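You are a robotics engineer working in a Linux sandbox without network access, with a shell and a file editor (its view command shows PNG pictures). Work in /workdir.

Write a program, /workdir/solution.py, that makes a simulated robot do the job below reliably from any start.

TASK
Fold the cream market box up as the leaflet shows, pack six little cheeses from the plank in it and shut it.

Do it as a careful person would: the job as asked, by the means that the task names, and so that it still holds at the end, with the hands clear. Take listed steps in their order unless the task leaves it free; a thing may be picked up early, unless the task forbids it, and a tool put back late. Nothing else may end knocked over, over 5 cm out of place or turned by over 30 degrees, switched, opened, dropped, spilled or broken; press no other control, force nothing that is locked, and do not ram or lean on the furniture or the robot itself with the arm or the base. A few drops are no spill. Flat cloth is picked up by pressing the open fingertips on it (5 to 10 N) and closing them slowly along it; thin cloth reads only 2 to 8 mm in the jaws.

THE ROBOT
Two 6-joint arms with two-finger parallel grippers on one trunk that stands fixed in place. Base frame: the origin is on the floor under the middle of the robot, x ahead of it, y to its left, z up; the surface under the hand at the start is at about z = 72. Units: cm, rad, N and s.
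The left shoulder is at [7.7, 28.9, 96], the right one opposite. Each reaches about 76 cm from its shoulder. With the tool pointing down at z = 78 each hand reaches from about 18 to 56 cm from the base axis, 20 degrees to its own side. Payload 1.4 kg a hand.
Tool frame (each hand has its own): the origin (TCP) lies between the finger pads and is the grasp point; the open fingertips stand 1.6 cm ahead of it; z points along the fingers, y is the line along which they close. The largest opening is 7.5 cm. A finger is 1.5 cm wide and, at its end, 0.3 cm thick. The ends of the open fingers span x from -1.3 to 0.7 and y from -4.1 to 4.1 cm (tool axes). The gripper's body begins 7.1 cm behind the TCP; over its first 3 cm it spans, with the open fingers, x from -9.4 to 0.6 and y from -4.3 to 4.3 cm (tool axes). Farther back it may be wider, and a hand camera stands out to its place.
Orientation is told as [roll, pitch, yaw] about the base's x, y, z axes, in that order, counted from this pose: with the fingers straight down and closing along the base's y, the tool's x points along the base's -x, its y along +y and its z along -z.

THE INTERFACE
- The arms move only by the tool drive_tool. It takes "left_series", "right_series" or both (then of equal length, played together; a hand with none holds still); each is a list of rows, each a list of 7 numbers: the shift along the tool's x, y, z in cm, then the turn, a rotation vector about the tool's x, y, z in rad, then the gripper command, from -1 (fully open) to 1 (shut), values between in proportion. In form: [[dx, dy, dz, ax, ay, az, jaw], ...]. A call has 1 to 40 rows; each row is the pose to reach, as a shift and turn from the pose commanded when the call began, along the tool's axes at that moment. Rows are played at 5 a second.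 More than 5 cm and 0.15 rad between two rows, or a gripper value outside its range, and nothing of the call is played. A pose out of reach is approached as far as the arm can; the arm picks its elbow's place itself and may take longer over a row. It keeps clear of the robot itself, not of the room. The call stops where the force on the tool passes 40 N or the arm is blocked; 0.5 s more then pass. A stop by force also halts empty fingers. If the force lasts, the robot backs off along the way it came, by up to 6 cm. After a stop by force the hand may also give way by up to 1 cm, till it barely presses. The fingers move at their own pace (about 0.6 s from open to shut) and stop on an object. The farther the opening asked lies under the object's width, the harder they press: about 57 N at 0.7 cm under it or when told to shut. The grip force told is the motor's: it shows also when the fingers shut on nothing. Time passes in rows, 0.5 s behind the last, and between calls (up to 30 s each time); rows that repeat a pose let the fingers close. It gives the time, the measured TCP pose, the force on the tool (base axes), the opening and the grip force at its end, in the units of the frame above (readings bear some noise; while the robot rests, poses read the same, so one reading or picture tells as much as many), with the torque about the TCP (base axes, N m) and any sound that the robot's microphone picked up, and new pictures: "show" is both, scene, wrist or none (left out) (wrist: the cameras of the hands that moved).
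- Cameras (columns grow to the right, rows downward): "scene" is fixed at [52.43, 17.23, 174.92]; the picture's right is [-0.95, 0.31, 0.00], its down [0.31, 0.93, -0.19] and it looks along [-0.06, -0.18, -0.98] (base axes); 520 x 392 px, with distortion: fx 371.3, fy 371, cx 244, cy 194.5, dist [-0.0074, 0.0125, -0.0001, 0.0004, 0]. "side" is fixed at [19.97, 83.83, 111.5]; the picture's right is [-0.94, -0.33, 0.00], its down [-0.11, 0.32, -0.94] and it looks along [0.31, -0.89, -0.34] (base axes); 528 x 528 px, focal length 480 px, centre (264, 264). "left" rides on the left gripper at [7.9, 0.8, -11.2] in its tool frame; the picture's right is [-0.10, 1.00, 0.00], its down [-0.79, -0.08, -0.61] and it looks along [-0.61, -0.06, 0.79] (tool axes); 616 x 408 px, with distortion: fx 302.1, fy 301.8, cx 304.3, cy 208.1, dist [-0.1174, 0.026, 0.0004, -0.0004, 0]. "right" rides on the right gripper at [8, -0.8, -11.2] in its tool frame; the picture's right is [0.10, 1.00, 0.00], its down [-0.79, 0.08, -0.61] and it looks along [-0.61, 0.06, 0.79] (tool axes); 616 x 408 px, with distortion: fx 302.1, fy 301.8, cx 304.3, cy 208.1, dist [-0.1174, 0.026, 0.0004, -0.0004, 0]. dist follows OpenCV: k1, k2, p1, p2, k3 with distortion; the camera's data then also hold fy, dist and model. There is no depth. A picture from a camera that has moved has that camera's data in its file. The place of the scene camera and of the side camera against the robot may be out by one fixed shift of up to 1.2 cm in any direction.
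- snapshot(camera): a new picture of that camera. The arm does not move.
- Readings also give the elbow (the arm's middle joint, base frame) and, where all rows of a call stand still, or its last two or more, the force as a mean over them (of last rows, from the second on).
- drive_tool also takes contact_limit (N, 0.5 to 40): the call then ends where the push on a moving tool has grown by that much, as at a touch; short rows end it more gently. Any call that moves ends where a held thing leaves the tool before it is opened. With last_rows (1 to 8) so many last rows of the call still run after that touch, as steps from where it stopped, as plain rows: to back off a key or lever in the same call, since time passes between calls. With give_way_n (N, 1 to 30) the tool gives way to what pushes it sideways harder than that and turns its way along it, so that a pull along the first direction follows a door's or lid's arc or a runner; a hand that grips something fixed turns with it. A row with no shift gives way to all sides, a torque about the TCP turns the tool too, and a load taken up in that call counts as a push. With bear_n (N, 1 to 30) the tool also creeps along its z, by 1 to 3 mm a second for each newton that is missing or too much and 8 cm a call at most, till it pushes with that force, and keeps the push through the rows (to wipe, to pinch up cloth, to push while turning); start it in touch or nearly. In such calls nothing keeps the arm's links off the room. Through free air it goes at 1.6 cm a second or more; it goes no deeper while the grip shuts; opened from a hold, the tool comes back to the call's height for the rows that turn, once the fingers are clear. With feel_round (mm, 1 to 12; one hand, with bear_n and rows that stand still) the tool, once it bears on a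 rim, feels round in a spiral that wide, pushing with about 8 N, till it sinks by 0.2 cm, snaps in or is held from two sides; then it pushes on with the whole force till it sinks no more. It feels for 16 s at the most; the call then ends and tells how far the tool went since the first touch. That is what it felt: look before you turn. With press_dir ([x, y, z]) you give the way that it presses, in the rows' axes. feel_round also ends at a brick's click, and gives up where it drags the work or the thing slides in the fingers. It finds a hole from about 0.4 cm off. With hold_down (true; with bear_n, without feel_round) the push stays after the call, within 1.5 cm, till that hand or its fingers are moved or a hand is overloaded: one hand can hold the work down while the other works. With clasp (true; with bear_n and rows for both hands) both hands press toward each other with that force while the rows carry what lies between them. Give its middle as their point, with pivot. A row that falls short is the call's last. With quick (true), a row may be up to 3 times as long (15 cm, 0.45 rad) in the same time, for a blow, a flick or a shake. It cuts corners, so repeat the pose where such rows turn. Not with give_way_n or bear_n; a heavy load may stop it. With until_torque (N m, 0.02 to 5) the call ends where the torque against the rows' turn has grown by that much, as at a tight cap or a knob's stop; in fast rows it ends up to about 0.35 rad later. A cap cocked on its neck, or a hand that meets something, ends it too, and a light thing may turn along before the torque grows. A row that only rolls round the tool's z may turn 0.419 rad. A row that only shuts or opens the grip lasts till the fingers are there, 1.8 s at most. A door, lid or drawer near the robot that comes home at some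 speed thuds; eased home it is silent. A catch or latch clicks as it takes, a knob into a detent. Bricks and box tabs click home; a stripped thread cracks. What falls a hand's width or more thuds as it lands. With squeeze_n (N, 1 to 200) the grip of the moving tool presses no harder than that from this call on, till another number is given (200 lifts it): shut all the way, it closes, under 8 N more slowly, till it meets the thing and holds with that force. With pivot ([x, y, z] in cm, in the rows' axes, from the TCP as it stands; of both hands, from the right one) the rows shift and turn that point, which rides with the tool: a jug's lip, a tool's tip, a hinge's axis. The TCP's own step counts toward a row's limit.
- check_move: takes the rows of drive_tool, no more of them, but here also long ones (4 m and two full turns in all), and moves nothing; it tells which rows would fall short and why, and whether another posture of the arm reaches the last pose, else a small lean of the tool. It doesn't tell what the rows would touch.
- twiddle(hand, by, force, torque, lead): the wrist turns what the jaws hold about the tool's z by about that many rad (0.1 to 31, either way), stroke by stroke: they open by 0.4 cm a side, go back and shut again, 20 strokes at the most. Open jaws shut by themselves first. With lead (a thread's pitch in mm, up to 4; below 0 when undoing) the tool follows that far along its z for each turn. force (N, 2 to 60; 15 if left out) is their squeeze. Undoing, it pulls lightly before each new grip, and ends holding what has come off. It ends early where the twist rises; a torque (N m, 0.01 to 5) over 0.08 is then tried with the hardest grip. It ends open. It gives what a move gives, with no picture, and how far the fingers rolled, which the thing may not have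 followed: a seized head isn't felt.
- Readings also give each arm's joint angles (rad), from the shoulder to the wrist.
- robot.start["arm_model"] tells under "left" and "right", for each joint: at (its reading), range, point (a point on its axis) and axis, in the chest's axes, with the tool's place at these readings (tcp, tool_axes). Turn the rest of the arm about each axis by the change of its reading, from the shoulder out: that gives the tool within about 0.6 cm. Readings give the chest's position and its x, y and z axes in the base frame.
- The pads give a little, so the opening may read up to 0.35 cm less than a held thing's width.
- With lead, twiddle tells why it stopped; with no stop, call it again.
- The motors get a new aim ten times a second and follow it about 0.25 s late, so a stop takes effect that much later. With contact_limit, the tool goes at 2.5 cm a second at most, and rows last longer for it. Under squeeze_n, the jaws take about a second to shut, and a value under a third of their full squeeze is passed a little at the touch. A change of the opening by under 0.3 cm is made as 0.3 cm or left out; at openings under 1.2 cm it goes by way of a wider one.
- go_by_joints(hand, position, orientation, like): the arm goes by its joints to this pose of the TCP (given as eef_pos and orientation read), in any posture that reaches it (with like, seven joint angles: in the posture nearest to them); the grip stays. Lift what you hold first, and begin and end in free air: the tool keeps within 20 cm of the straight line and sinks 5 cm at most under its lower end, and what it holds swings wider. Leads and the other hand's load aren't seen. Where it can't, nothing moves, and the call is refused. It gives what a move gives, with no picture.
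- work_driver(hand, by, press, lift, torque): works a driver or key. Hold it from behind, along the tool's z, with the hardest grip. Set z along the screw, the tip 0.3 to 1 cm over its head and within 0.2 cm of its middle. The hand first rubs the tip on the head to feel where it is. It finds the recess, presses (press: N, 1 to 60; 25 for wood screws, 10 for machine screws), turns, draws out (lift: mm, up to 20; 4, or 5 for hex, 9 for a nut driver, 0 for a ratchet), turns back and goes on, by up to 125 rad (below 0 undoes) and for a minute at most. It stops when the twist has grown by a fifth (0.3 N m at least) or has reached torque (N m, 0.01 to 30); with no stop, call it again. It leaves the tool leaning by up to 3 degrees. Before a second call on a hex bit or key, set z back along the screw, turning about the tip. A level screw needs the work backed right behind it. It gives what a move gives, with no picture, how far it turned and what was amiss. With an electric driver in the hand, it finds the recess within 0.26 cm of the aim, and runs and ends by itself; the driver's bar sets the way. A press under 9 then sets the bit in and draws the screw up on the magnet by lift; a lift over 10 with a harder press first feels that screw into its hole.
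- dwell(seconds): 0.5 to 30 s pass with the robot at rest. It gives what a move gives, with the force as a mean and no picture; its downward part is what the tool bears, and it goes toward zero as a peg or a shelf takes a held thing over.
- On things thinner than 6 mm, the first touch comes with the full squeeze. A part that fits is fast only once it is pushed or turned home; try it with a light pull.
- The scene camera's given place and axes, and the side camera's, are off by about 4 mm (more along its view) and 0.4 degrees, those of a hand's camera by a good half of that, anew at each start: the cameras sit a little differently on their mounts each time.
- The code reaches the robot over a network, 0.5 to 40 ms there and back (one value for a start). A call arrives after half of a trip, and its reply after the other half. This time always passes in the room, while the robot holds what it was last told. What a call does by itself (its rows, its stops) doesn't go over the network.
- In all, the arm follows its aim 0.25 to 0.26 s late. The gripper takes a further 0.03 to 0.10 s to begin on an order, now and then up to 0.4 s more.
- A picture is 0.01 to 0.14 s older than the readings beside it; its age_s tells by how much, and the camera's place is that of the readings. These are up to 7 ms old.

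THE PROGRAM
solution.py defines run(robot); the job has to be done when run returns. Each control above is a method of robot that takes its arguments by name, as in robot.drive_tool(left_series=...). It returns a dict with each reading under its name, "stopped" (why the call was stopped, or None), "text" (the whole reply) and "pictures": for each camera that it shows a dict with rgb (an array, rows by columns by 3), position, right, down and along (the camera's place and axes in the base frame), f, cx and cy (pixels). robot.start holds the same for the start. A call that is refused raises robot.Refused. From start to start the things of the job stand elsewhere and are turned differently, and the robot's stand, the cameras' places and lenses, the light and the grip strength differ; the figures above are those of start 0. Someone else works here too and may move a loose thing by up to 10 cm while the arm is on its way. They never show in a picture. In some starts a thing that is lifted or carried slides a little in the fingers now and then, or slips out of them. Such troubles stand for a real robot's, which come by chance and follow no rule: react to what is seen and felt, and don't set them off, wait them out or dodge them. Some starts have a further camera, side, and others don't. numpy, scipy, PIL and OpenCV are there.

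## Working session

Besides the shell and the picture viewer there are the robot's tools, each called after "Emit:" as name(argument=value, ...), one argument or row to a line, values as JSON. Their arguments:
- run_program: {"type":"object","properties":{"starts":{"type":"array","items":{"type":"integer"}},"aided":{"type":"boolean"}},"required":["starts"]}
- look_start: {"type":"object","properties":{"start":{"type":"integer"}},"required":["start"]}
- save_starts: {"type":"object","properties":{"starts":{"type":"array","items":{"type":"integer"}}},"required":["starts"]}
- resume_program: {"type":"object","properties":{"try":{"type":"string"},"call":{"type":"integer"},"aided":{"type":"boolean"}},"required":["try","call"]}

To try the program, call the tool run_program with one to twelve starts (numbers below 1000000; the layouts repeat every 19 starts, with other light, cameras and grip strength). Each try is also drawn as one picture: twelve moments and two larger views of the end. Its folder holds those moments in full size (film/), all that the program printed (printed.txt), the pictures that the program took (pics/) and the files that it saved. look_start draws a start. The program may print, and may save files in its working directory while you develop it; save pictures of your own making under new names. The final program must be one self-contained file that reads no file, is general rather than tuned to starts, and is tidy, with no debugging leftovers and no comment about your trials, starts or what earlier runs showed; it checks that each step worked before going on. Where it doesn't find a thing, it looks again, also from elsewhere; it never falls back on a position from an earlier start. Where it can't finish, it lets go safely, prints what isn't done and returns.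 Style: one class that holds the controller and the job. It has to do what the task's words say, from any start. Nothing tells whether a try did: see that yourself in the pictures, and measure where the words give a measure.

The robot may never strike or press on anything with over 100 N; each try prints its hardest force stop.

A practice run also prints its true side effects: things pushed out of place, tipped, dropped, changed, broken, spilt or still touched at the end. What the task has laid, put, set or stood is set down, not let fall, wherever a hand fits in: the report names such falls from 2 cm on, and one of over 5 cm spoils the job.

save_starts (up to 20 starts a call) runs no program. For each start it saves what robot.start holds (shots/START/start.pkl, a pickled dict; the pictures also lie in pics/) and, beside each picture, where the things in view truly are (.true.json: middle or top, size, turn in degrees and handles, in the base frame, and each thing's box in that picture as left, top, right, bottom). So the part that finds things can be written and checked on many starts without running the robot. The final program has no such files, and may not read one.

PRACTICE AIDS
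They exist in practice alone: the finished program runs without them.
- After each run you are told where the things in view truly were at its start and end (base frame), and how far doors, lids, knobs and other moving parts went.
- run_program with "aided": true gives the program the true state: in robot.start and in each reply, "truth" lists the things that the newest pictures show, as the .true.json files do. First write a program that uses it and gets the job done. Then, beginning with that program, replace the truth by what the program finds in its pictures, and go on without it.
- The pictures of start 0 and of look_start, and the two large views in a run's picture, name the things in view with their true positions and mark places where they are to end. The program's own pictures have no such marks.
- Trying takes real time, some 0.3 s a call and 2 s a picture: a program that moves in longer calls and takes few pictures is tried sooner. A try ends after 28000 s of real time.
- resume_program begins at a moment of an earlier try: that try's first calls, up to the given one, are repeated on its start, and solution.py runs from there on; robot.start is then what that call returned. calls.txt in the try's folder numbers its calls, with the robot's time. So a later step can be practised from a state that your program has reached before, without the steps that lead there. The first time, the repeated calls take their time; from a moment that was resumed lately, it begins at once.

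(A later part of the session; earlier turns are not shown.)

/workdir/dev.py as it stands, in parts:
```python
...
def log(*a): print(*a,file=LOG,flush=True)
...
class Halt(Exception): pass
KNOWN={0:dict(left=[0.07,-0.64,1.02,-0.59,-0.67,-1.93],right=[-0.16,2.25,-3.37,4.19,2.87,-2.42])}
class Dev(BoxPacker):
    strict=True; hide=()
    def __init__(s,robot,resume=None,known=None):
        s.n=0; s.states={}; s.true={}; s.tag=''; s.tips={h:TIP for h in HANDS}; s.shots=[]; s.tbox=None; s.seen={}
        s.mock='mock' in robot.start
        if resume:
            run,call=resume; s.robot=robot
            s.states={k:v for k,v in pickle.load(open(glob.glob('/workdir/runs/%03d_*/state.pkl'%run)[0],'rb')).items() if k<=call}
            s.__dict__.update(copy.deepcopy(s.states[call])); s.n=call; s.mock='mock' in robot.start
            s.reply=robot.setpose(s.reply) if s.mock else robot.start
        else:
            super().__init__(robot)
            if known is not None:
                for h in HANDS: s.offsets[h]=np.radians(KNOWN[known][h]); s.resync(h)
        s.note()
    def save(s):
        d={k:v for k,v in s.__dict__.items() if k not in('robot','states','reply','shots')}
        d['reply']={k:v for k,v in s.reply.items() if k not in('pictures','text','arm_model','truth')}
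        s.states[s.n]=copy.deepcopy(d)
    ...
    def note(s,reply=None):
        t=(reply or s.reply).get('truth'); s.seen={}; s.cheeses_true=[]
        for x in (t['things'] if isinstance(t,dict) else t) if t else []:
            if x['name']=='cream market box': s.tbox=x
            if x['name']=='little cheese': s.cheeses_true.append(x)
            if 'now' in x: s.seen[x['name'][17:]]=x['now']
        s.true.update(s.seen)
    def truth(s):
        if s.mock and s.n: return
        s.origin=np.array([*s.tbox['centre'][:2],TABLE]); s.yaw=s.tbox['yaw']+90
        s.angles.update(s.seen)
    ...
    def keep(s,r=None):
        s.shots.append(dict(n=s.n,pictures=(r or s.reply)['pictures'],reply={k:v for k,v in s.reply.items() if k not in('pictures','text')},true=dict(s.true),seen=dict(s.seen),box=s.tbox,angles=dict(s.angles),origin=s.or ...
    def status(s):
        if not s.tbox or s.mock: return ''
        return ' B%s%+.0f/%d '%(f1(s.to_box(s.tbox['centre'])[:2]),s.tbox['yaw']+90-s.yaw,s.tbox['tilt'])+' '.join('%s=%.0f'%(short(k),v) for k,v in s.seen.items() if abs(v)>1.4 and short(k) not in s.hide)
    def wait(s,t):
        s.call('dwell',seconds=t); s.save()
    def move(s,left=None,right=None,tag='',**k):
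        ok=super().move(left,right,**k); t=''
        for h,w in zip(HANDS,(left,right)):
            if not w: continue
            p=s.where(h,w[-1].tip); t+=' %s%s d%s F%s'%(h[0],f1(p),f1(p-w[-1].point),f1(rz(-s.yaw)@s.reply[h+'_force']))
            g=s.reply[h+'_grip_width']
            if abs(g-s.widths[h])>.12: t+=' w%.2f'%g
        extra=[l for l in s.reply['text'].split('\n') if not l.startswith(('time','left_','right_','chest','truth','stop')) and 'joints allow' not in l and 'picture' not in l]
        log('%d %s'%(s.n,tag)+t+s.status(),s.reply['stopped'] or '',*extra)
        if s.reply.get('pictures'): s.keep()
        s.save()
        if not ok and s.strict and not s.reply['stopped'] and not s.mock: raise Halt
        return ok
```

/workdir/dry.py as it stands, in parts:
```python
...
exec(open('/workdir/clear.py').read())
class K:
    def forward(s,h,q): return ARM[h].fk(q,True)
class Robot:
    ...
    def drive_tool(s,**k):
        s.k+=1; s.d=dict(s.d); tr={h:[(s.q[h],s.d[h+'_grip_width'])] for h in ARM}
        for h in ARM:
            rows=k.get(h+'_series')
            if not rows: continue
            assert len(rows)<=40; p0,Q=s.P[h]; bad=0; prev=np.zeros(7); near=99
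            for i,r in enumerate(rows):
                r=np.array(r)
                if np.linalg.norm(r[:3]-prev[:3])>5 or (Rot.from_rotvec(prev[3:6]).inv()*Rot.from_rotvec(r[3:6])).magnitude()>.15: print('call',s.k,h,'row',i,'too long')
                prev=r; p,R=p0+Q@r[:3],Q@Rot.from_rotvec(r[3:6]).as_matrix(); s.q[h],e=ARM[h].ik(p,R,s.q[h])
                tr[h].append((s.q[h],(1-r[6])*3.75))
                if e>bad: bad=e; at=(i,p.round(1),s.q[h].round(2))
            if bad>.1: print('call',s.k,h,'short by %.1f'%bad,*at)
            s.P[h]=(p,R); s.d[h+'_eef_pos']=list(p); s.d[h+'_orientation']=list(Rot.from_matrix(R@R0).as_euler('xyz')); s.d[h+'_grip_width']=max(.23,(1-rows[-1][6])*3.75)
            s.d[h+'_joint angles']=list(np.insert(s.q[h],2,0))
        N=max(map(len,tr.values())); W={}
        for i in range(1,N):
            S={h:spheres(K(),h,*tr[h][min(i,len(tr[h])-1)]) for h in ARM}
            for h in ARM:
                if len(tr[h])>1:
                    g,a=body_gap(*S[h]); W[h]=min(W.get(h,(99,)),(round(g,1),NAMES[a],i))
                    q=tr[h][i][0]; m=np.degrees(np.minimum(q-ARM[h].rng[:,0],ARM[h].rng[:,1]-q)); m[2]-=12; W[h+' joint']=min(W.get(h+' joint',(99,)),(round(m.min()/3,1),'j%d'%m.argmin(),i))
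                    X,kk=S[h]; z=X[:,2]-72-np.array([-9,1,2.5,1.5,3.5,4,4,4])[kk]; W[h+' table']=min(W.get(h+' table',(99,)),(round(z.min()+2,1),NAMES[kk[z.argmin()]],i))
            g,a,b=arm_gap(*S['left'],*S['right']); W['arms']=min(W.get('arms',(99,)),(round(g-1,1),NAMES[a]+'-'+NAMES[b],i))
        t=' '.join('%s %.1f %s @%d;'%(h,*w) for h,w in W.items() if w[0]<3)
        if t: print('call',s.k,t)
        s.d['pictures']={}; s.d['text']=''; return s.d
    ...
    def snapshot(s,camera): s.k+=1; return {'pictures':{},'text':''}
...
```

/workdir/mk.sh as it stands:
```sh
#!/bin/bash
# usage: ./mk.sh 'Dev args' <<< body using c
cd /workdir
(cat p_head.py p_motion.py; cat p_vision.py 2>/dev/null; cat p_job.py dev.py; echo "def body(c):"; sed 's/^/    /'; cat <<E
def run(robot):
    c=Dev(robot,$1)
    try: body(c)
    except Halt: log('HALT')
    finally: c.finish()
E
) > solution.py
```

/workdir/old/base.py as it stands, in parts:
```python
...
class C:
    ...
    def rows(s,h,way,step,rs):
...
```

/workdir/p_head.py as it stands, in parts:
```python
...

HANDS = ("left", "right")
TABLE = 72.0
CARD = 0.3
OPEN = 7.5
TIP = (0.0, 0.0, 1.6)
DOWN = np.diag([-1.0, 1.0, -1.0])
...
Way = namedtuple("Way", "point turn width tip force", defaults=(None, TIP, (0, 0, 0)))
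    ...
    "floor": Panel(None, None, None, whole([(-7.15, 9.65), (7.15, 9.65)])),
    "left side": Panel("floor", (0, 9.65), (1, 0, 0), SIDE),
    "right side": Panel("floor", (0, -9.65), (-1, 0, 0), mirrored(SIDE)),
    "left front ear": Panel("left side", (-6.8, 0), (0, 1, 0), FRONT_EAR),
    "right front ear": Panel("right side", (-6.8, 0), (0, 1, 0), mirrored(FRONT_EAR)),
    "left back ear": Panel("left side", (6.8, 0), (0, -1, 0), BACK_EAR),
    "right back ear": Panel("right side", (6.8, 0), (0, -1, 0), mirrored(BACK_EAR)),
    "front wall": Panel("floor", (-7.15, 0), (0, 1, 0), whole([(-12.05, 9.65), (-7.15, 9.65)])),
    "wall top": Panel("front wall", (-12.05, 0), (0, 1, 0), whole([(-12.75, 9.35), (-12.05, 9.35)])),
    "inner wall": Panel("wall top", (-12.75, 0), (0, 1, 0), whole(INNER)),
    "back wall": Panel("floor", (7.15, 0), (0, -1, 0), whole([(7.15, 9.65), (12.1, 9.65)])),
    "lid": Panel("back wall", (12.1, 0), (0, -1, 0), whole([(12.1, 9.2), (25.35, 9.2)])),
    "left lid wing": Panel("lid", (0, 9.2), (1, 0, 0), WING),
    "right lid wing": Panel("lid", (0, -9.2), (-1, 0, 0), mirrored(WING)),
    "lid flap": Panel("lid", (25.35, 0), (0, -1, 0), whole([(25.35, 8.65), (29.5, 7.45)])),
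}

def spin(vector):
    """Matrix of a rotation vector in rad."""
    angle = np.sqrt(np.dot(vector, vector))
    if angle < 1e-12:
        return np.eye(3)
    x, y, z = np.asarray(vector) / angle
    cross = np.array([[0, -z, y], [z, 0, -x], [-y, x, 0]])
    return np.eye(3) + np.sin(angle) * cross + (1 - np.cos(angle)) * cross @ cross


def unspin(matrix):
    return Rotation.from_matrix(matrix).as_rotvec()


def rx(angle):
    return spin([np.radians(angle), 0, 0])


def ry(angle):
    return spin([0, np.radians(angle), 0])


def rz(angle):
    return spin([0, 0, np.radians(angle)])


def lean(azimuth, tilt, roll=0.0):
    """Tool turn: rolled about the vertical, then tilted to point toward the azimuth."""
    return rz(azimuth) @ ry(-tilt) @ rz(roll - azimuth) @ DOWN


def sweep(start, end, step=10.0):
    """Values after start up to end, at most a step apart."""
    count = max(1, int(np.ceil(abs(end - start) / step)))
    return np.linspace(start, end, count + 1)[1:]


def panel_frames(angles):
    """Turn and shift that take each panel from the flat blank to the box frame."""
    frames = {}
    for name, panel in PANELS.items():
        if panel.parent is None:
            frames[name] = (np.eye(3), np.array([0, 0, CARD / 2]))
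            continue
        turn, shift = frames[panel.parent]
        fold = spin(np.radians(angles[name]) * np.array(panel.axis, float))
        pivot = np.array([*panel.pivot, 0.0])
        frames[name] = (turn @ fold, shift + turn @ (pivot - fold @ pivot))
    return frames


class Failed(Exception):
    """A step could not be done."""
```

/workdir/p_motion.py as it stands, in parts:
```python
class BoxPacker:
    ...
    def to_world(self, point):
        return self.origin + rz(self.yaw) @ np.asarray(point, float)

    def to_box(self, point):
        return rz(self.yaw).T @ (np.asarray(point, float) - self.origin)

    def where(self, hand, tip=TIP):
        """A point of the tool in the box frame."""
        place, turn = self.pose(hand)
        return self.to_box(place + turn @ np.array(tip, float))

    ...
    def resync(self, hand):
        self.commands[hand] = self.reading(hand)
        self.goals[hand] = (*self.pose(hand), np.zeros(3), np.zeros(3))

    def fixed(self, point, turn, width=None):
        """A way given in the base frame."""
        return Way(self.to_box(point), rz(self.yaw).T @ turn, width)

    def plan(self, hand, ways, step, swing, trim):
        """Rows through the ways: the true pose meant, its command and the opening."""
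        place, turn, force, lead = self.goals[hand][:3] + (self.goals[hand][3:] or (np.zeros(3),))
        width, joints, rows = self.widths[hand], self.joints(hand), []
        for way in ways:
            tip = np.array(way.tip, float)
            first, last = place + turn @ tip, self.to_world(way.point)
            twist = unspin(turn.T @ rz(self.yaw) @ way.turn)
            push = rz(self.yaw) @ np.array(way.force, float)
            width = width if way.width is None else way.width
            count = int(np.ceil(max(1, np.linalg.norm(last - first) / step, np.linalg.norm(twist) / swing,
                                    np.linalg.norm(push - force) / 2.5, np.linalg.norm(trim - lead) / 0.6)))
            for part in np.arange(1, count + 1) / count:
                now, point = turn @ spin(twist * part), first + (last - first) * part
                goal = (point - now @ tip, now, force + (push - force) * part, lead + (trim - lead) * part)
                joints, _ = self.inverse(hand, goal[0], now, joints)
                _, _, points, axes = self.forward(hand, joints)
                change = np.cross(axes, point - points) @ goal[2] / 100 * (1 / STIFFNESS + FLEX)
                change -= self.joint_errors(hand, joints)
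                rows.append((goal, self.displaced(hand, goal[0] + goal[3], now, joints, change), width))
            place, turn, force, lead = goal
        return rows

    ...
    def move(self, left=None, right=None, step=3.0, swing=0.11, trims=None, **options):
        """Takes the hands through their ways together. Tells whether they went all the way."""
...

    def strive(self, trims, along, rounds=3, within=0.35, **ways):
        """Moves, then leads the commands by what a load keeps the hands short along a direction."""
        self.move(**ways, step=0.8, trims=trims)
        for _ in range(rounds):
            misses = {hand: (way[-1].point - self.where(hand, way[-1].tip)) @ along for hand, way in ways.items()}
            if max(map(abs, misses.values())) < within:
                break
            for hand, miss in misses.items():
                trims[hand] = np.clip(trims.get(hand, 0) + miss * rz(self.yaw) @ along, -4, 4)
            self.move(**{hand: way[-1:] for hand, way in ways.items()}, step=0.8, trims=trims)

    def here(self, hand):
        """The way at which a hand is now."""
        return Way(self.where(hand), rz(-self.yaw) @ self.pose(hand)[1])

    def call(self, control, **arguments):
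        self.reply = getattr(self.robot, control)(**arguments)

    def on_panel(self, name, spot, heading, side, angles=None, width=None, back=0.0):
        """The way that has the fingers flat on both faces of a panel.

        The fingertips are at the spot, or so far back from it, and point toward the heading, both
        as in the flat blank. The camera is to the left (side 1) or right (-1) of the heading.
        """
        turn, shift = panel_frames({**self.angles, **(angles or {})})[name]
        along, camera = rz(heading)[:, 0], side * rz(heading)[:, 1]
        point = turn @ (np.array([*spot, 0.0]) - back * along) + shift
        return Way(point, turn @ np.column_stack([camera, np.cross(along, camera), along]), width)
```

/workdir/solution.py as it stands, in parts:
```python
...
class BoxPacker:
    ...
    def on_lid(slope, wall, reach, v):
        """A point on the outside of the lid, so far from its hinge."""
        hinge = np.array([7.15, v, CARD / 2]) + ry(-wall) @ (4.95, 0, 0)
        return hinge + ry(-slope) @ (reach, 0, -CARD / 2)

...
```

```bash
cd /workdir && cp p_job.py old/p_job_pieces.py && cp p_motion.py old/p_motion_1.py && cp dev.py old/dev_1.py && cat > p_job.py <<'E'
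    # ----------------------------------------------------------------- grips

    def act(self, hand, ways, **options):
        return self.move(**{hand: ways}, **options)

    def park(self, *hands):
        self.move(**{hand: [self.fixed((32, SIGN[hand] * 42, 94), DOWN, OPEN)] for hand in hands})

    def pinch(self, hand, way, squeeze=50, widths=(0.1, 1.3)):
        """Shuts the fingers and makes sure that card is between them."""
        self.act(hand, [way._replace(width=0)] * 6, squeeze_n=squeeze, tag='pinch')
        self.check_grip(hand, widths)

    def check_grip(self, hand, widths=(0.1, 1.3)):
        if not widths[0] < self.reply[hand + "_grip_width"] < widths[1]:
            raise Failed(f"the {hand} hand has no hold")

    def side_grip(self, hand, angle=88, tilt=24, u=0.0):
        sign, name = SIGN[hand], hand + " side"
        return self.on_panel(name, (u, sign * 11.05), sign * (tilt - 90), -sign, {name: angle})

    def front_grip(self, height=2.2):
        return Way((-6.8, -5.0, height), rx(32) @ rz(90) @ DOWN)

    def take(self, hand, grip, width=3.5, squeeze=50):
        """Pinches an upright wall from above. The grip is asked for anew after a look."""
        self.act(hand, [raised(grip(), 7, width)])
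        self.look()
        self.act(hand, [raised(grip(), 4), grip()], step=1.5, tag='at')
        self.pinch(hand, grip(), squeeze)

    def take_side(self, hand, tilt, u=0.0, lift=0.0, squeeze=50):
        name = hand + " side"
        self.take(hand, lambda: raised(self.side_grip(hand, self.angles[name], tilt, u), lift), squeeze=squeeze)
        way = raised(self.side_grip(hand, 89, tilt, u), lift)
        self.act(hand, [way])
        self.expect({name: 88}, 2)
        return way

    def leave(self, hand, width=3.2, rise=7.0):
        way = self.here(hand)._replace(width=width)
        self.act(hand, [way] * 3 + [raised(way, rise)], step=1.5, tag='leave')

    def carry(self, hand, way, x, y, yaw):
        """Slides the box over the table by a grip."""
        held = self.here(hand)
        self.origin, self.yaw = np.array([x, y, TABLE]), yaw
        self.act(hand, [way], step=1, tag='carry')
        self.follow(hand, held)
        self.check_grip(hand)

    def follow(self, hand, held):
        """Moves the box's place along with a hand that held it by this way."""
        place, turn = self.pose(hand)
        self.yaw += np.degrees(unspin(turn @ (rz(self.yaw) @ held.turn).T)[2])
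        self.origin[:2] += (place + turn @ np.array(TIP) - self.to_world(held.point))[:2]
        self.doubt(0.4, 1.5)

    # ----------------------------------------------------------------- sides

    def lift_blank(self):
        """The right hand pins the blank, a left fingertip prises its edge up and the fingers take it."""
        hinge, thumb = np.array([0, -9.65, 0]), (-0.6, 3.75, 1.6)
        away = self.to_world(hinge)[:2] - (6, -30)
        bearing = np.degrees(np.arctan2(away[1], away[0])) - self.yaw
        pin = lean((bearing + 90) / 2, np.interp(np.hypot(*away), (45, 62), (15, 40)), 90)
        start = rz(-12) @ rx(-15) @ DOWN

        def pinning(z, force=(0, 0, 0)):
            return Way((0, -10.6, z), pin, 0, force=force)

        def edge(v, z, force=(0, 0, 0)):
            return Way((0, v, z), start, OPEN, thumb, force)

        def arc(angle, turn, push, radius=24.2):
            along = rx(angle)[:, 1]
            return Way(hinge + radius * along, turn @ DOWN, tip=thumb, force=-push * along)

        def lifted(angle, fold=27):
            return tipped(self.side_grip("left", fold, 30), hinge, rx(angle))

        self.move([edge(15.8, 8)], [pinning(8)])
        self.look()
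        self.move([edge(15.5, 1.5)], [pinning(1.2), pinning(0.5, (0, 0, -3)), pinning(0.5, (0, 3, -13))], step=1.5, tag='pin')
        self.move([edge(15.5, -0.9), edge(13.2, -0.7), edge(14.5, 0, (0, -7.5, -3))], step=0.7, tag='edge')
        self.move([arc(7, rz(-12) @ rx(-15), 7.5), arc(11, rz(-12) @ rx(-15) @ ry(-30), 6.5),
                   arc(13, rz(10) @ rx(-35) @ ry(-30), 5.5), arc(13, rx(-55) @ ry(-25), 3),
                   arc(10, rx(-55) @ ry(-25), 0, 21.0)], step=1.2, tag='prise')
        self.move([lifted(9, 26)._replace(width=width) for width in (6, 4.5, 3, 1.5)], squeeze_n=40)
        self.pinch("left", lifted(9, 26), 40)
        self.move([lifted(angle) for angle in sweep(9, 50, 7)], step=1.5, tag='tip')
        self.wait(6)
        self.move([lifted(angle) for angle in sweep(50, 25, 8)], step=1.5)
        self.move(right=[pinning(0.5, (0, 0, -3)), Way((0, -9, 8), pin), Way((-2, -20, 13), pin)], step=1.5)
        self.move([lifted(15, 30), lifted(5, 35)] + [raised(self.side_grip("left", a, 30), -0.6) for a in sweep(40, 70)],
                  step=1.5, tag='lay')
        self.check_grip("left")
        self.expect({"left side": 68, "right side": 25}, 5)
        self.doubt(0.7, 2)

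    def crease_side(self, hand, start):
        held = self.here(hand)
        self.act(hand, [raised(self.side_grip(hand, a, 30), -0.7) for a in sweep(start, 142)], step=1, tag='over')
        self.wait(12)
        self.act(hand, [raised(self.side_grip(hand, a, 30), -0.3) for a in sweep(142, 88)], step=1, tag='back')
        self.follow(hand, self.side_grip(hand, 88, 30))
        self.expect({hand + " side": 88}, 3)
        self.check_grip(hand)

    def scoop_side(self):
        """Slips a right finger under the side that stands off the table and pinches it."""
        turn, low = self.side_grip("right", 38, 30).turn, (0, -2.25, 1.6)
        self.move(right=[Way((-1, -17.5, 7), turn, 4.5, low)])
        self.look()
        self.move(right=[Way((-1, -17.5, 3), turn, 4.5, low), Way((-0.5, -16.5, 0.6), turn, 4.5, low),
                         Way((0, -11.8, 0.4), turn, 4.5, low), self.side_grip("right", 60, 30)._replace(width=3)],
                  step=1.2, tag='scoop')
        self.pinch("right", self.side_grip("right", 60, 30), 40)
        self.expect({"right side": 59}, 3)

    def fold_ear(self, hand, end, first):
        sign = SIGN[hand]
        name, side = hand + (" back ear" if end > 0 else " front ear"), hand + " side"

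        def grip(angle, wall=72, width=None, back=0.0):
            return self.on_panel(name, (end * 10.0, sign * 12.0), -sign * 90, -sign * end,
                                 {name: angle, side: wall}, width, back)

        def start():
            return grip(first, 72, 4.5)._replace(point=grip(self.angles[name], self.angles[side]).point)

        self.act(hand, [raised(start(), 6)])
        self.look()
        self.act(hand, [raised(start(), 3), start()], step=1.5, tag='at')
        self.pinch(hand, grip(first, 68), 30)
        self.act(hand, [grip(a) for a in sweep(first, 140, 6)], step=1, tag='over')
        self.check_grip(hand)
        self.wait(10)
        self.act(hand, [grip(a) for a in sweep(140, 95, 6)], step=1, tag='back')
        self.act(hand, [grip(95, 74, 3.0)] * 3 + [grip(95, 74, 3.0, 6)], step=1.5, tag='off')
        self.expect({name: 82, side: 75}, 5)

    # ----------------------------------------------------------------- walls

    def pitch(self, grips, pivot, top, drift):
        """Stands the box up on a hinge line, so that the table folds what lies beyond it."""
        def ways(grip, angles):
            return [shifted(tipped(grip, (pivot, 0, 0), ry(a)), (-a * drift, 0, 0)) for a in angles]

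        self.move(**{hand: ways(grip, sweep(0, top, 4)) for hand, grip in grips.items()}, step=2, tag='pitch')
        self.wait(10)
        self.move(**{hand: ways(grip, sweep(top, 0, 4)) for hand, grip in grips.items()}, step=2, tag='unpitch')
        self.doubt(0.5, 2)

    def roll_front(self, v=-3.0):
        def way(u, z, width, tilt=0.0, outer=0.3, force=(0, 0, 0)):
            return Way((u, v, z), rx(18) @ ry(-tilt) @ rz(90) @ DOWN, width, (0, -width / 2 - outer, 1.6), force)

        def edge(angle, gap=0.0, lift=0.0):
            sin, cos = np.sin(np.radians(angle)), np.cos(np.radians(angle))
            return way(-7.3 - 10.9 * cos - gap, 10.4 * sin - 1.9 + lift, 0, np.interp(angle, (30, 70), (10, 20)),
                       force=(np.interp(angle, (30, 90), (0, 2.5)), 0, 0))

        def over(angle, reach=4.2):
            sin, cos = np.sin(np.radians(angle)), np.cos(np.radians(angle))
            u = -7.15 + 0.5 * sin + reach * sin - 0.2 * cos + np.interp(angle, (0, 20), (0, 0.5))
            push = np.interp(angle, (0, 20), (2.5, 4.5))
            return way(u, 5.05 + reach * cos + 0.2 * sin, np.interp(angle, (0, 60), (0, 6.0)),
                       np.interp(angle, (0, 70), (20, 0)), 0.3, (push * cos, 0, -push * sin))

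        def inward(angle, reach=3.6):
            sin, cos = np.sin(np.radians(angle)), np.cos(np.radians(angle))
            u = -6.45 + reach * sin - 0.15 * cos
            width = u + 7.4 + np.interp(angle, (100, 130), (1.4, 0))
            return way(u, 5.0 + reach * cos + 0.15 * sin, width, 0, 0,
                       (0, 0, -np.interp(angle, (100, 125, 150), (6, 8, 4))))

        def grip(z, width, down=0.0, u=-6.8):
            return Way((u, v, z), rx(18) @ rz(90) @ DOWN, width, TIP, (0, 0, -down))

        self.move(right=[edge(30, 1.2, 9)])
        self.look()
        start, held = self.angles["front wall"], self.here("left")
        self.move(right=[edge(start, 1.2, 4), edge(start, 1.2, -0.5)], step=1.5)
        self.move(right=[edge(a) for a in sweep(start, 90, 5)], step=1.2, tag='90')
        self.move(right=[over(a) for a in sweep(0, 70, 8)], step=0.8, tag='t70')
        self.follow("left", held)
        self.move(right=[inward(100)], step=0.8, tag='t100')
        self.follow("left", held)
        self.move(right=[inward(a) for a in sweep(100, 145, 6)], step=0.8, tag='t145')
        self.move(right=[grip(0.7, 3.8, 2.5, -5.4)] * 3, step=0.8, tag='low')
        self.move(right=[grip(0.7, 0, 1)] * 8, squeeze_n=200, tag='shut')
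        self.move(right=[grip(0.7, 1.6)] * 3 + [grip(3.5, 1.6)], step=1)
        self.move(right=[grip(3.5, 0)] * 7, squeeze_n=20)
        self.move(right=[grip(2.5, 0, 30), grip(2.5, 0)], tag='drag')
        self.move(right=[grip(2.5, 2.5)] * 3 + [grip(7, 2.5)], step=1.5)
        self.move(right=[Way((-6.8, v, z), rx(18) @ rz(45) @ DOWN, 0, TIP, (0, 0, -force))
                         for z, force in ((7, 0), (5.3, 0), (5.3, 25), (5.3, 0), (8, 0))], step=1, tag='press')
        self.expect({"front wall": 89.5, "wall top": 80, "inner wall": 99, "left front ear": 90,
                     "right front ear": 90, "left side": 89, "right side": 89}, 1)

    # ------------------------------------------------------------------- lid

    def fold_lid_part(self, name, final, poses):
        spot, heading, side, first = LID_GRIPS[name]

        def grip(angle, wall, width=None, back=0.0):
            return self.on_panel(name, spot, heading, side, {name: angle, "back wall": wall, "lid": 0}, width, back)

        def start(back):
            point = self.on_panel(name, spot, heading, side, back=back).point
            return grip(first, self.angles["back wall"] + self.angles["lid"], 5.5)._replace(point=point)

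        self.move([raised(start(4.5), 6)])
        self.look()
        self.move([start(4.5), start(0)], step=1.5, tag='at')
        self.pinch("left", start(0))
        self.move([grip(a, w) for a, w in np.linspace((first, self.angles["back wall"]), (50, 0), 5)], step=1, tag='down')
        self.move([raised(grip(a, 0), -0.5) for a in sweep(50, final)], step=1, tag='over')
        self.check_grip("left")
        self.wait(12)
        self.move([raised(grip(a, 0), -0.2) for a in sweep(final, 92)], step=1, tag='back')
        for pose in poses:
            self.carry("left", grip(92, 0), *pose)
        self.move([grip(92, wall) for wall in sweep(0, 24, 6)], step=1, tag='up')
        self.move([grip(92, 24, 5.5)] * 3 + [grip(92, 24, 5.5, 5)], step=1.5, tag='off')
        self.expect({name: 0.58 * final, "back wall": 26, "lid": 2}, 5)
        self.doubt(0.8, 3)

    def take_cheese(self, centre, pitch=26):
        azimuth = np.degrees(np.arctan2(centre[1] + 30, centre[0] - 6)) + 35
        turn = lean(azimuth, pitch, azimuth)

        def way(height, width=None):
            return self.fixed((*centre[:2], 73.0 + height), turn, width)._replace(tip=(-0.3, 0, 1.6))

        self.move(right=[way(8, OPEN)])
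        self.look("right")
        self.move(right=[way(4), way(0.3)], step=1.5, tag='down')
        self.move(right=[way(0.3, 0)], squeeze_n=5, tag='grip')
        self.move(right=[way(3), way(5.5)], step=1.5, tag='lift')
        self.look("right")
        return self.reply["right_grip_width"] > 4

    def put_cheese(self, row, column, pitch=26):
        turn = ry(10 if row < 0 else 0) @ lean(90, pitch, 90)

        def way(u, v, z, width=None):
            return Way((u, v, z), turn, width, (-0.3, 0, 1.6))

        wall, final, low = (-3.0, -2.5, 1.3) if row < 0 else (3.7, 3.3, 0.9)
        self.move(right=[way(wall, 6.2 * column, 7.5)])
        self.look("right")
        self.move(right=[way(wall, 6.2 * column, 6), way(wall, 6.2 * column, low + 1.6)], step=1.2, tag='above')
        self.move(right=[way(final, 5.7 * column, low)], step=0.6, tag='set')
        self.move(right=[way(final, 5.7 * column, low, 5.7)] * 3 + [way(wall, 5.7 * column, 4.5), way(wall, 5.7 * column, 9)],
                  step=1, tag='off')

    @staticmethod
    def on_lid(slope, wall, reach, v):
        """A point on the outside of the lid, so far from its hinge."""
        hinge = np.array([7.15, v, CARD / 2]) + ry(-wall) @ (4.95, 0, 0)
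        return hinge + ry(-slope) @ (reach, 0, -CARD / 2)

    def shut(self):
        def under(slope, wall, v=9.2, tilt=68, drop=0.0):
            return Way(self.on_lid(slope, wall, 11, v) - (0, 0, drop), rx(-tilt) @ DOWN, 0, (0.7, -1.5, -1.8))

        def push(slope, wall, reach, v=0.0, tilt=45, down=0.0, drag=0.0):
            return Way(self.on_lid(slope, wall, reach, v), rx(-tilt) @ DOWN, 0, (0.4, 0, 1.6), (-drag, 0, -down))

        def stop(u, z, pitch=30, v=0.0, force=0.0):
            return Way((u, v, z), rx(35) @ ry(-pitch) @ rz(90) @ DOWN, 0, (0, -0.3, 1.6), (force, 0, 0))

        def tuck(fold, force, gap=0.0):
            u, _, z = self.on_lid(154, 90, 13.25, 0) + ry(-154 - fold) @ (4.15, 0, 0)
            return stop(u - gap, z - 1.0, 22, force=force)

        self.take("right", lambda: self.front_grip(3.2), 3.0)
        self.carry("right", self.front_grip(3.2), 40, 10, 30)
        self.move([under(27, 26, 16, drop=-4)])
        self.look()
        self.move([under(27, 26, 15, drop=1.2), under(27, 26, drop=1.2)], step=1.5, tag='under')
        self.move([under(40, 38), under(55, 50), under(72, 64, 8.5, 75)], step=1.2, tag='up')
        self.expect({"back wall": 64, "lid": 8}, 5)
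        self.leave("right", 3, 4)
        self.look()
        self.move(right=[stop(-9, 8), stop(-9, 3), stop(-7.3, 3)], step=1.5, tag='stop')
        self.move([push(85, 72, 10.5, 2, 72), push(100, 82, 10, 0, 65, 0, 1.5), push(115, 88, 9, 0, 55, 0.5, 2)], step=1, tag='115')
        self.expect({"back wall": 85, "lid": 30}, 6)
        self.doubt(1, 4)
        self.look()
        self.move([push(130, 90, 8, 0, 50, 1.5, 2), push(148, 90, 7, 0, 45, 1.5, 1)], step=1, tag='150')
        self.move(right=[stop(-8.3, 3.5), stop(-8.8, 7)], step=1, tag='b1')
        self.expect({"back wall": 89, "lid": 58}, 4)
        self.doubt(0.7, 3)
        self.look()
        self.move([push(155, 90, 7.5, 0, 48, 1.5, 1)], step=0.6, tag='155')
        self.move(right=[tuck(75, 0, 0.7), tuck(75, 0.3), tuck(88, 1), tuck(100, 1.5), tuck(107, 1.8)], step=0.6, tag='tuck')
        self.move([push(163, 90, 7.5, 0, 48, 5, 1)], step=0.6, tag='d1')
        self.move([push(170, 90, 7.5, 0, 48, 8, 1)], step=0.6, tag='d2')
        self.move(right=[stop(-8.5, 6.3), stop(-9, 9, v=-12)], step=1, tag='away')
        self.move([push(180, 90, 8, 0, 45, 7, 1)], step=0.6, tag='d3')
        self.wait(12)
        self.move([push(180, 90, 8), push(165, 90, 8), push(140, 90, 10)], step=0.6, tag='up')
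        self.expect({"back wall": 88, "lid": 92, "lid flap": 88}, 4)
        self.doubt(0.5, 2)
        self.look()

    # ------------------------------------------------------------------- job

    def calibrate(self):
        self.park(*HANDS)
        self.look("scene")
        for hand in HANDS:
            for point, *turn in VIEWS[hand]:
                self.act(hand, [self.fixed(point, lean(*turn))], step=4.5, swing=0.14)
                self.look(hand)
            self.park(hand)

    def sides(self):
        self.lift_blank()
        self.carry("left", raised(self.side_grip("left", 70, 30), 0.2), 40, 19, -5)
        self.crease_side("left", 70)
        self.scoop_side()
        self.leave("left")
        self.park("left")
        self.expect({"left side": 84}, 3)
        self.carry("right", raised(self.side_grip("right", 60, 30), 0.2), 38, 12, 23)
        self.crease_side("right", 60)

    def ears(self):
        grip = self.side_grip("right", 88, 30)
        self.carry("right", grip, 41, 14, 18)
        self.fold_ear("left", 1, 0)
        self.carry("right", grip, 46, 14, 20)
        self.fold_ear("left", -1, 25)
        self.carry("right", grip, 39, 12, 0)
        grip = self.take_side("left", -10)
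        self.leave("right")
        self.expect({"right side": 83}, 3)
        self.carry("left", grip, 44, 14, -8)
        self.fold_ear("right", -1, 15)
        self.carry("left", grip, 39, 13, -8)
        self.fold_ear("right", 1, 0)

    def front(self):
        grip = self.side_grip("left", 90, -10)
        self.carry("left", grip, 37, 12, 0)
        self.pitch({"left": grip, "right": self.take_side("right", -10)}, -7.15, -63, 0.19)
        self.expect({"front wall": 30}, 4)
        self.leave("right")
        self.expect({"right side": 83}, 3)
        self.move(right=[Way((-2, -20, 14), rx(18) @ rz(45) @ DOWN)])
        self.carry("left", grip, 47.5, 12, 0)
        self.roll_front()
        self.move(right=[Way((-8, -25, 16), rz(20) @ DOWN)])

    def back(self):
        self.leave("left")
        self.pitch({"left": self.take_side("left", 48, 2.0, 0.4, 200)}, 7.15, 76, 0.25)
        self.expect({"back wall": 27, "lid": 2}, 4)

    def lid_parts(self):
        self.take("right", self.front_grip, 3.8)
        self.leave("left")
        self.park("left")
        self.carry("right", self.front_grip(1.8), 37, 24.5, -20)
        self.leave("right")
        self.park("right")
        self.fold_lid_part("right lid wing", 154, [(37, 17, 0)])
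        self.fold_lid_part("left lid wing", 154, [(42, 11, 73)])
        self.fold_lid_part("lid flap", 125, [(37, 11, 40), (33, 9, 5)])
        self.park("left")

    def pack(self):
        self.look()
        for row, column in ((1, 0), (1, 1), (1, -1), (-1, 0), (-1, 1), (-1, -1)):
            for _ in range(3):
                if self.take_cheese(self.next_cheese()):
                    self.put_cheese(row, column)
                    break

    def job(self):
        for step in (self.calibrate, self.sides, self.ears, self.front, self.back, self.lid_parts, self.pack, self.shut):
            step()
        self.park(*HANDS)
        self.look("scene")


E
python3 - <<'E'
s=open('/workdir/p_head.py').read()
s=s.replace('HANDS = ("left", "right")\n','HANDS = ("left", "right")\nSIGN = {"left": 1, "right": -1}\n')
s=s.replace('''

def spin(vector):''','''
# Where the left hand pinches the parts of the lid: spot, heading, camera side, fold at the pinch.
LID_GRIPS = {"right lid wing": ((19.5, -11.6), 65, 1, 25), "left lid wing": ((19.5, 11.6), -62, -1, 25),
             "lid flap": ((27.7, -5.0), -142, -1, 12)}
# Poses from which the hands' cameras see the flat blank: fingertips, then azimuth, tilt and roll.
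VIEWS = {"left": [((38, 22, 96), 160, 15, -15), ((42, 10, 86), 150, 10, 50), ((48, 24, 84), -60, 20, -90),
                  ((36, 22, 84), -90, 25, -20)],
         "right": [((36, 2, 96), 200, 10, 50), ((34, 6, 85), 90, 20, 10), ((46, 0, 85), 40, 10, 110),
                   ((44, 10, 84), 60, 30, 75)]}


def spin(vector):''')
s=s.replace('''def panel_frames(''','''def shifted(way, shift):
    return way._replace(point=np.add(way.point, shift))


def raised(way, height, width=None):
    return shifted(way, (0, 0, height))._replace(width=way.width if width is None else width)


def tipped(way, pivot, turn):
    """A way that rides with the box as this is turned about a point."""
    return way._replace(point=pivot + turn @ np.subtract(way.point, pivot), turn=turn @ way.turn)


def panel_frames(''')
open('/workdir/p_head.py','w').write(s)
s=open('/workdir/p_motion.py').read()
a=s.index('    def strive'); b=s.index('    def here')
s=s[:a]+s[b:]
s=s.replace("self.goals[hand][:3] + (self.goals[hand][3:] or (np.zeros(3),))","self.goals[hand]")
s=s.replace('''    def on_panel(''','''    def wait(self, seconds):
        self.call("dwell", seconds=seconds)

    def on_panel(''')
open('/workdir/p_motion.py','w').write(s+'\n')
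s=open('/workdir/dev.py').read()
s=s.replace("KNOWN={0:dict(left=[0.07,-0.64,1.02,-0.59,-0.67,-1.93],right=[-0.16,2.25,-3.37,4.19,2.87,-2.42])}","KNOWN={0:dict(left=[0.07,-0.64,1.02,-0.59,-0.67,-1.93],right=[-0.16,2.25,-3.37,4.19,2.87,-2.42]),5:dict(left=[0.52,-0.25,0.41,0.07,1.08,0.11],right=[0.07,0.76,-0.67,1.7,2.53,2.69])}")
s=s.replace("            if known is not None:\n","            if known is not None:\n                known=5 if abs(robot.start['pictures']['scene']['f']-417)<1 else 0\n")
s+='''    def expect(s,a,d): s.angles.update(a); s.events.append(('expect',a,d))
    def doubt(s,a,b): s.events.append(('doubt',a,b))
    events=[]
    def look(s,*cams):
        P={}; seen={}; ch=[]; cams=cams or ('scene','left','right')
        for c in cams:
            r=s.robot.snapshot(camera=c); s.n+=1; s.note(r); P.update(r['pictures']); seen.update(s.seen); ch+=s.cheeses_true
        s.seen=seen; s.cheeses_true=ch; s.keep(dict(pictures=P)); s.shots[-1].update(events=s.events,cheeses=ch); s.events=[]
        log('%d look'%s.n+s.status()); s.truth(); s.save()
    def next_cheese(s):
        if s.mock:
            s.k=getattr(s,'k',-1)+1; return [(x,y,74) for x in(36.8,45,53.2) for y in(-9.3,-17.7)][s.k%6]
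        s.move(right=[s.fixed((34,-30,92),DOWN)]); s.look('scene')
        return sorted(x['centre'] for x in s.cheeses_true if s.to_box(x['centre'])[1]<-11)[0]
'''
s=s.replace("        if s.mock and s.n: return\n","        if s.mock and s.n>3: return\n")
s=s.replace("strict=True","strict=False")
open('/workdir/dev.py','w').write(s)
s=open('/workdir/dry.py').read()
s=s.replace("max(.23,(1-rows[-1][6])*3.75)","max(4.9 if s.sq==5 else .23,(1-rows[-1][6])*3.75)").replace("        s.k+=1; s.d=dict(s.d); tr=","        s.sq=k.get('squeeze_n',getattr(s,'sq',0)); s.k+=1; s.d=dict(s.d); tr=")
s=s.replace("print('call',s.k,","print(where(),s.k,").replace("class K:","def where():\n    import traceback\n    f=[x for x in traceback.extract_stack() if x.filename.endswith('solution.py') and x.name not in('move','call','act','run','body','job')]\n    return '/'.join(x.name for x in f)+':%d'%f[-1].lineno\nclass K:")
open('/workdir/dry.py','w').write(s)
E
./mk.sh 'known=0' <<'E'
c.job()
E
python3 dry.py 0
```

```text
calibrate:621 3 left short by 7.3 4 [38.4 22.  97.6] [0.25 0.72 0.93 1.54 1.6  0.03]
calibrate:621 3 left joint 0.0 j3 @4;
calibrate:621 5 left short by 5.9 0 [38.9 20.6 96.5] [0.27 0.73 0.95 1.54 1.59 0.17]
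calibrate:621 5 left joint 0.0 j3 @1;
calibrate:621 12 right short by 8.0 9 [36.2  3.7 98.3] [ 0.8   1.11  0.14  1.54  1.43 -0.06]
calibrate:621 12 right joint -1.9 j2 @9;
calibrate:621 14 right row 2 too long
calibrate:621 14 right short by 37.5 2 [35.3  5.4 92.1] [0.77 2.06 0.03 1.54 1.34 0.28]
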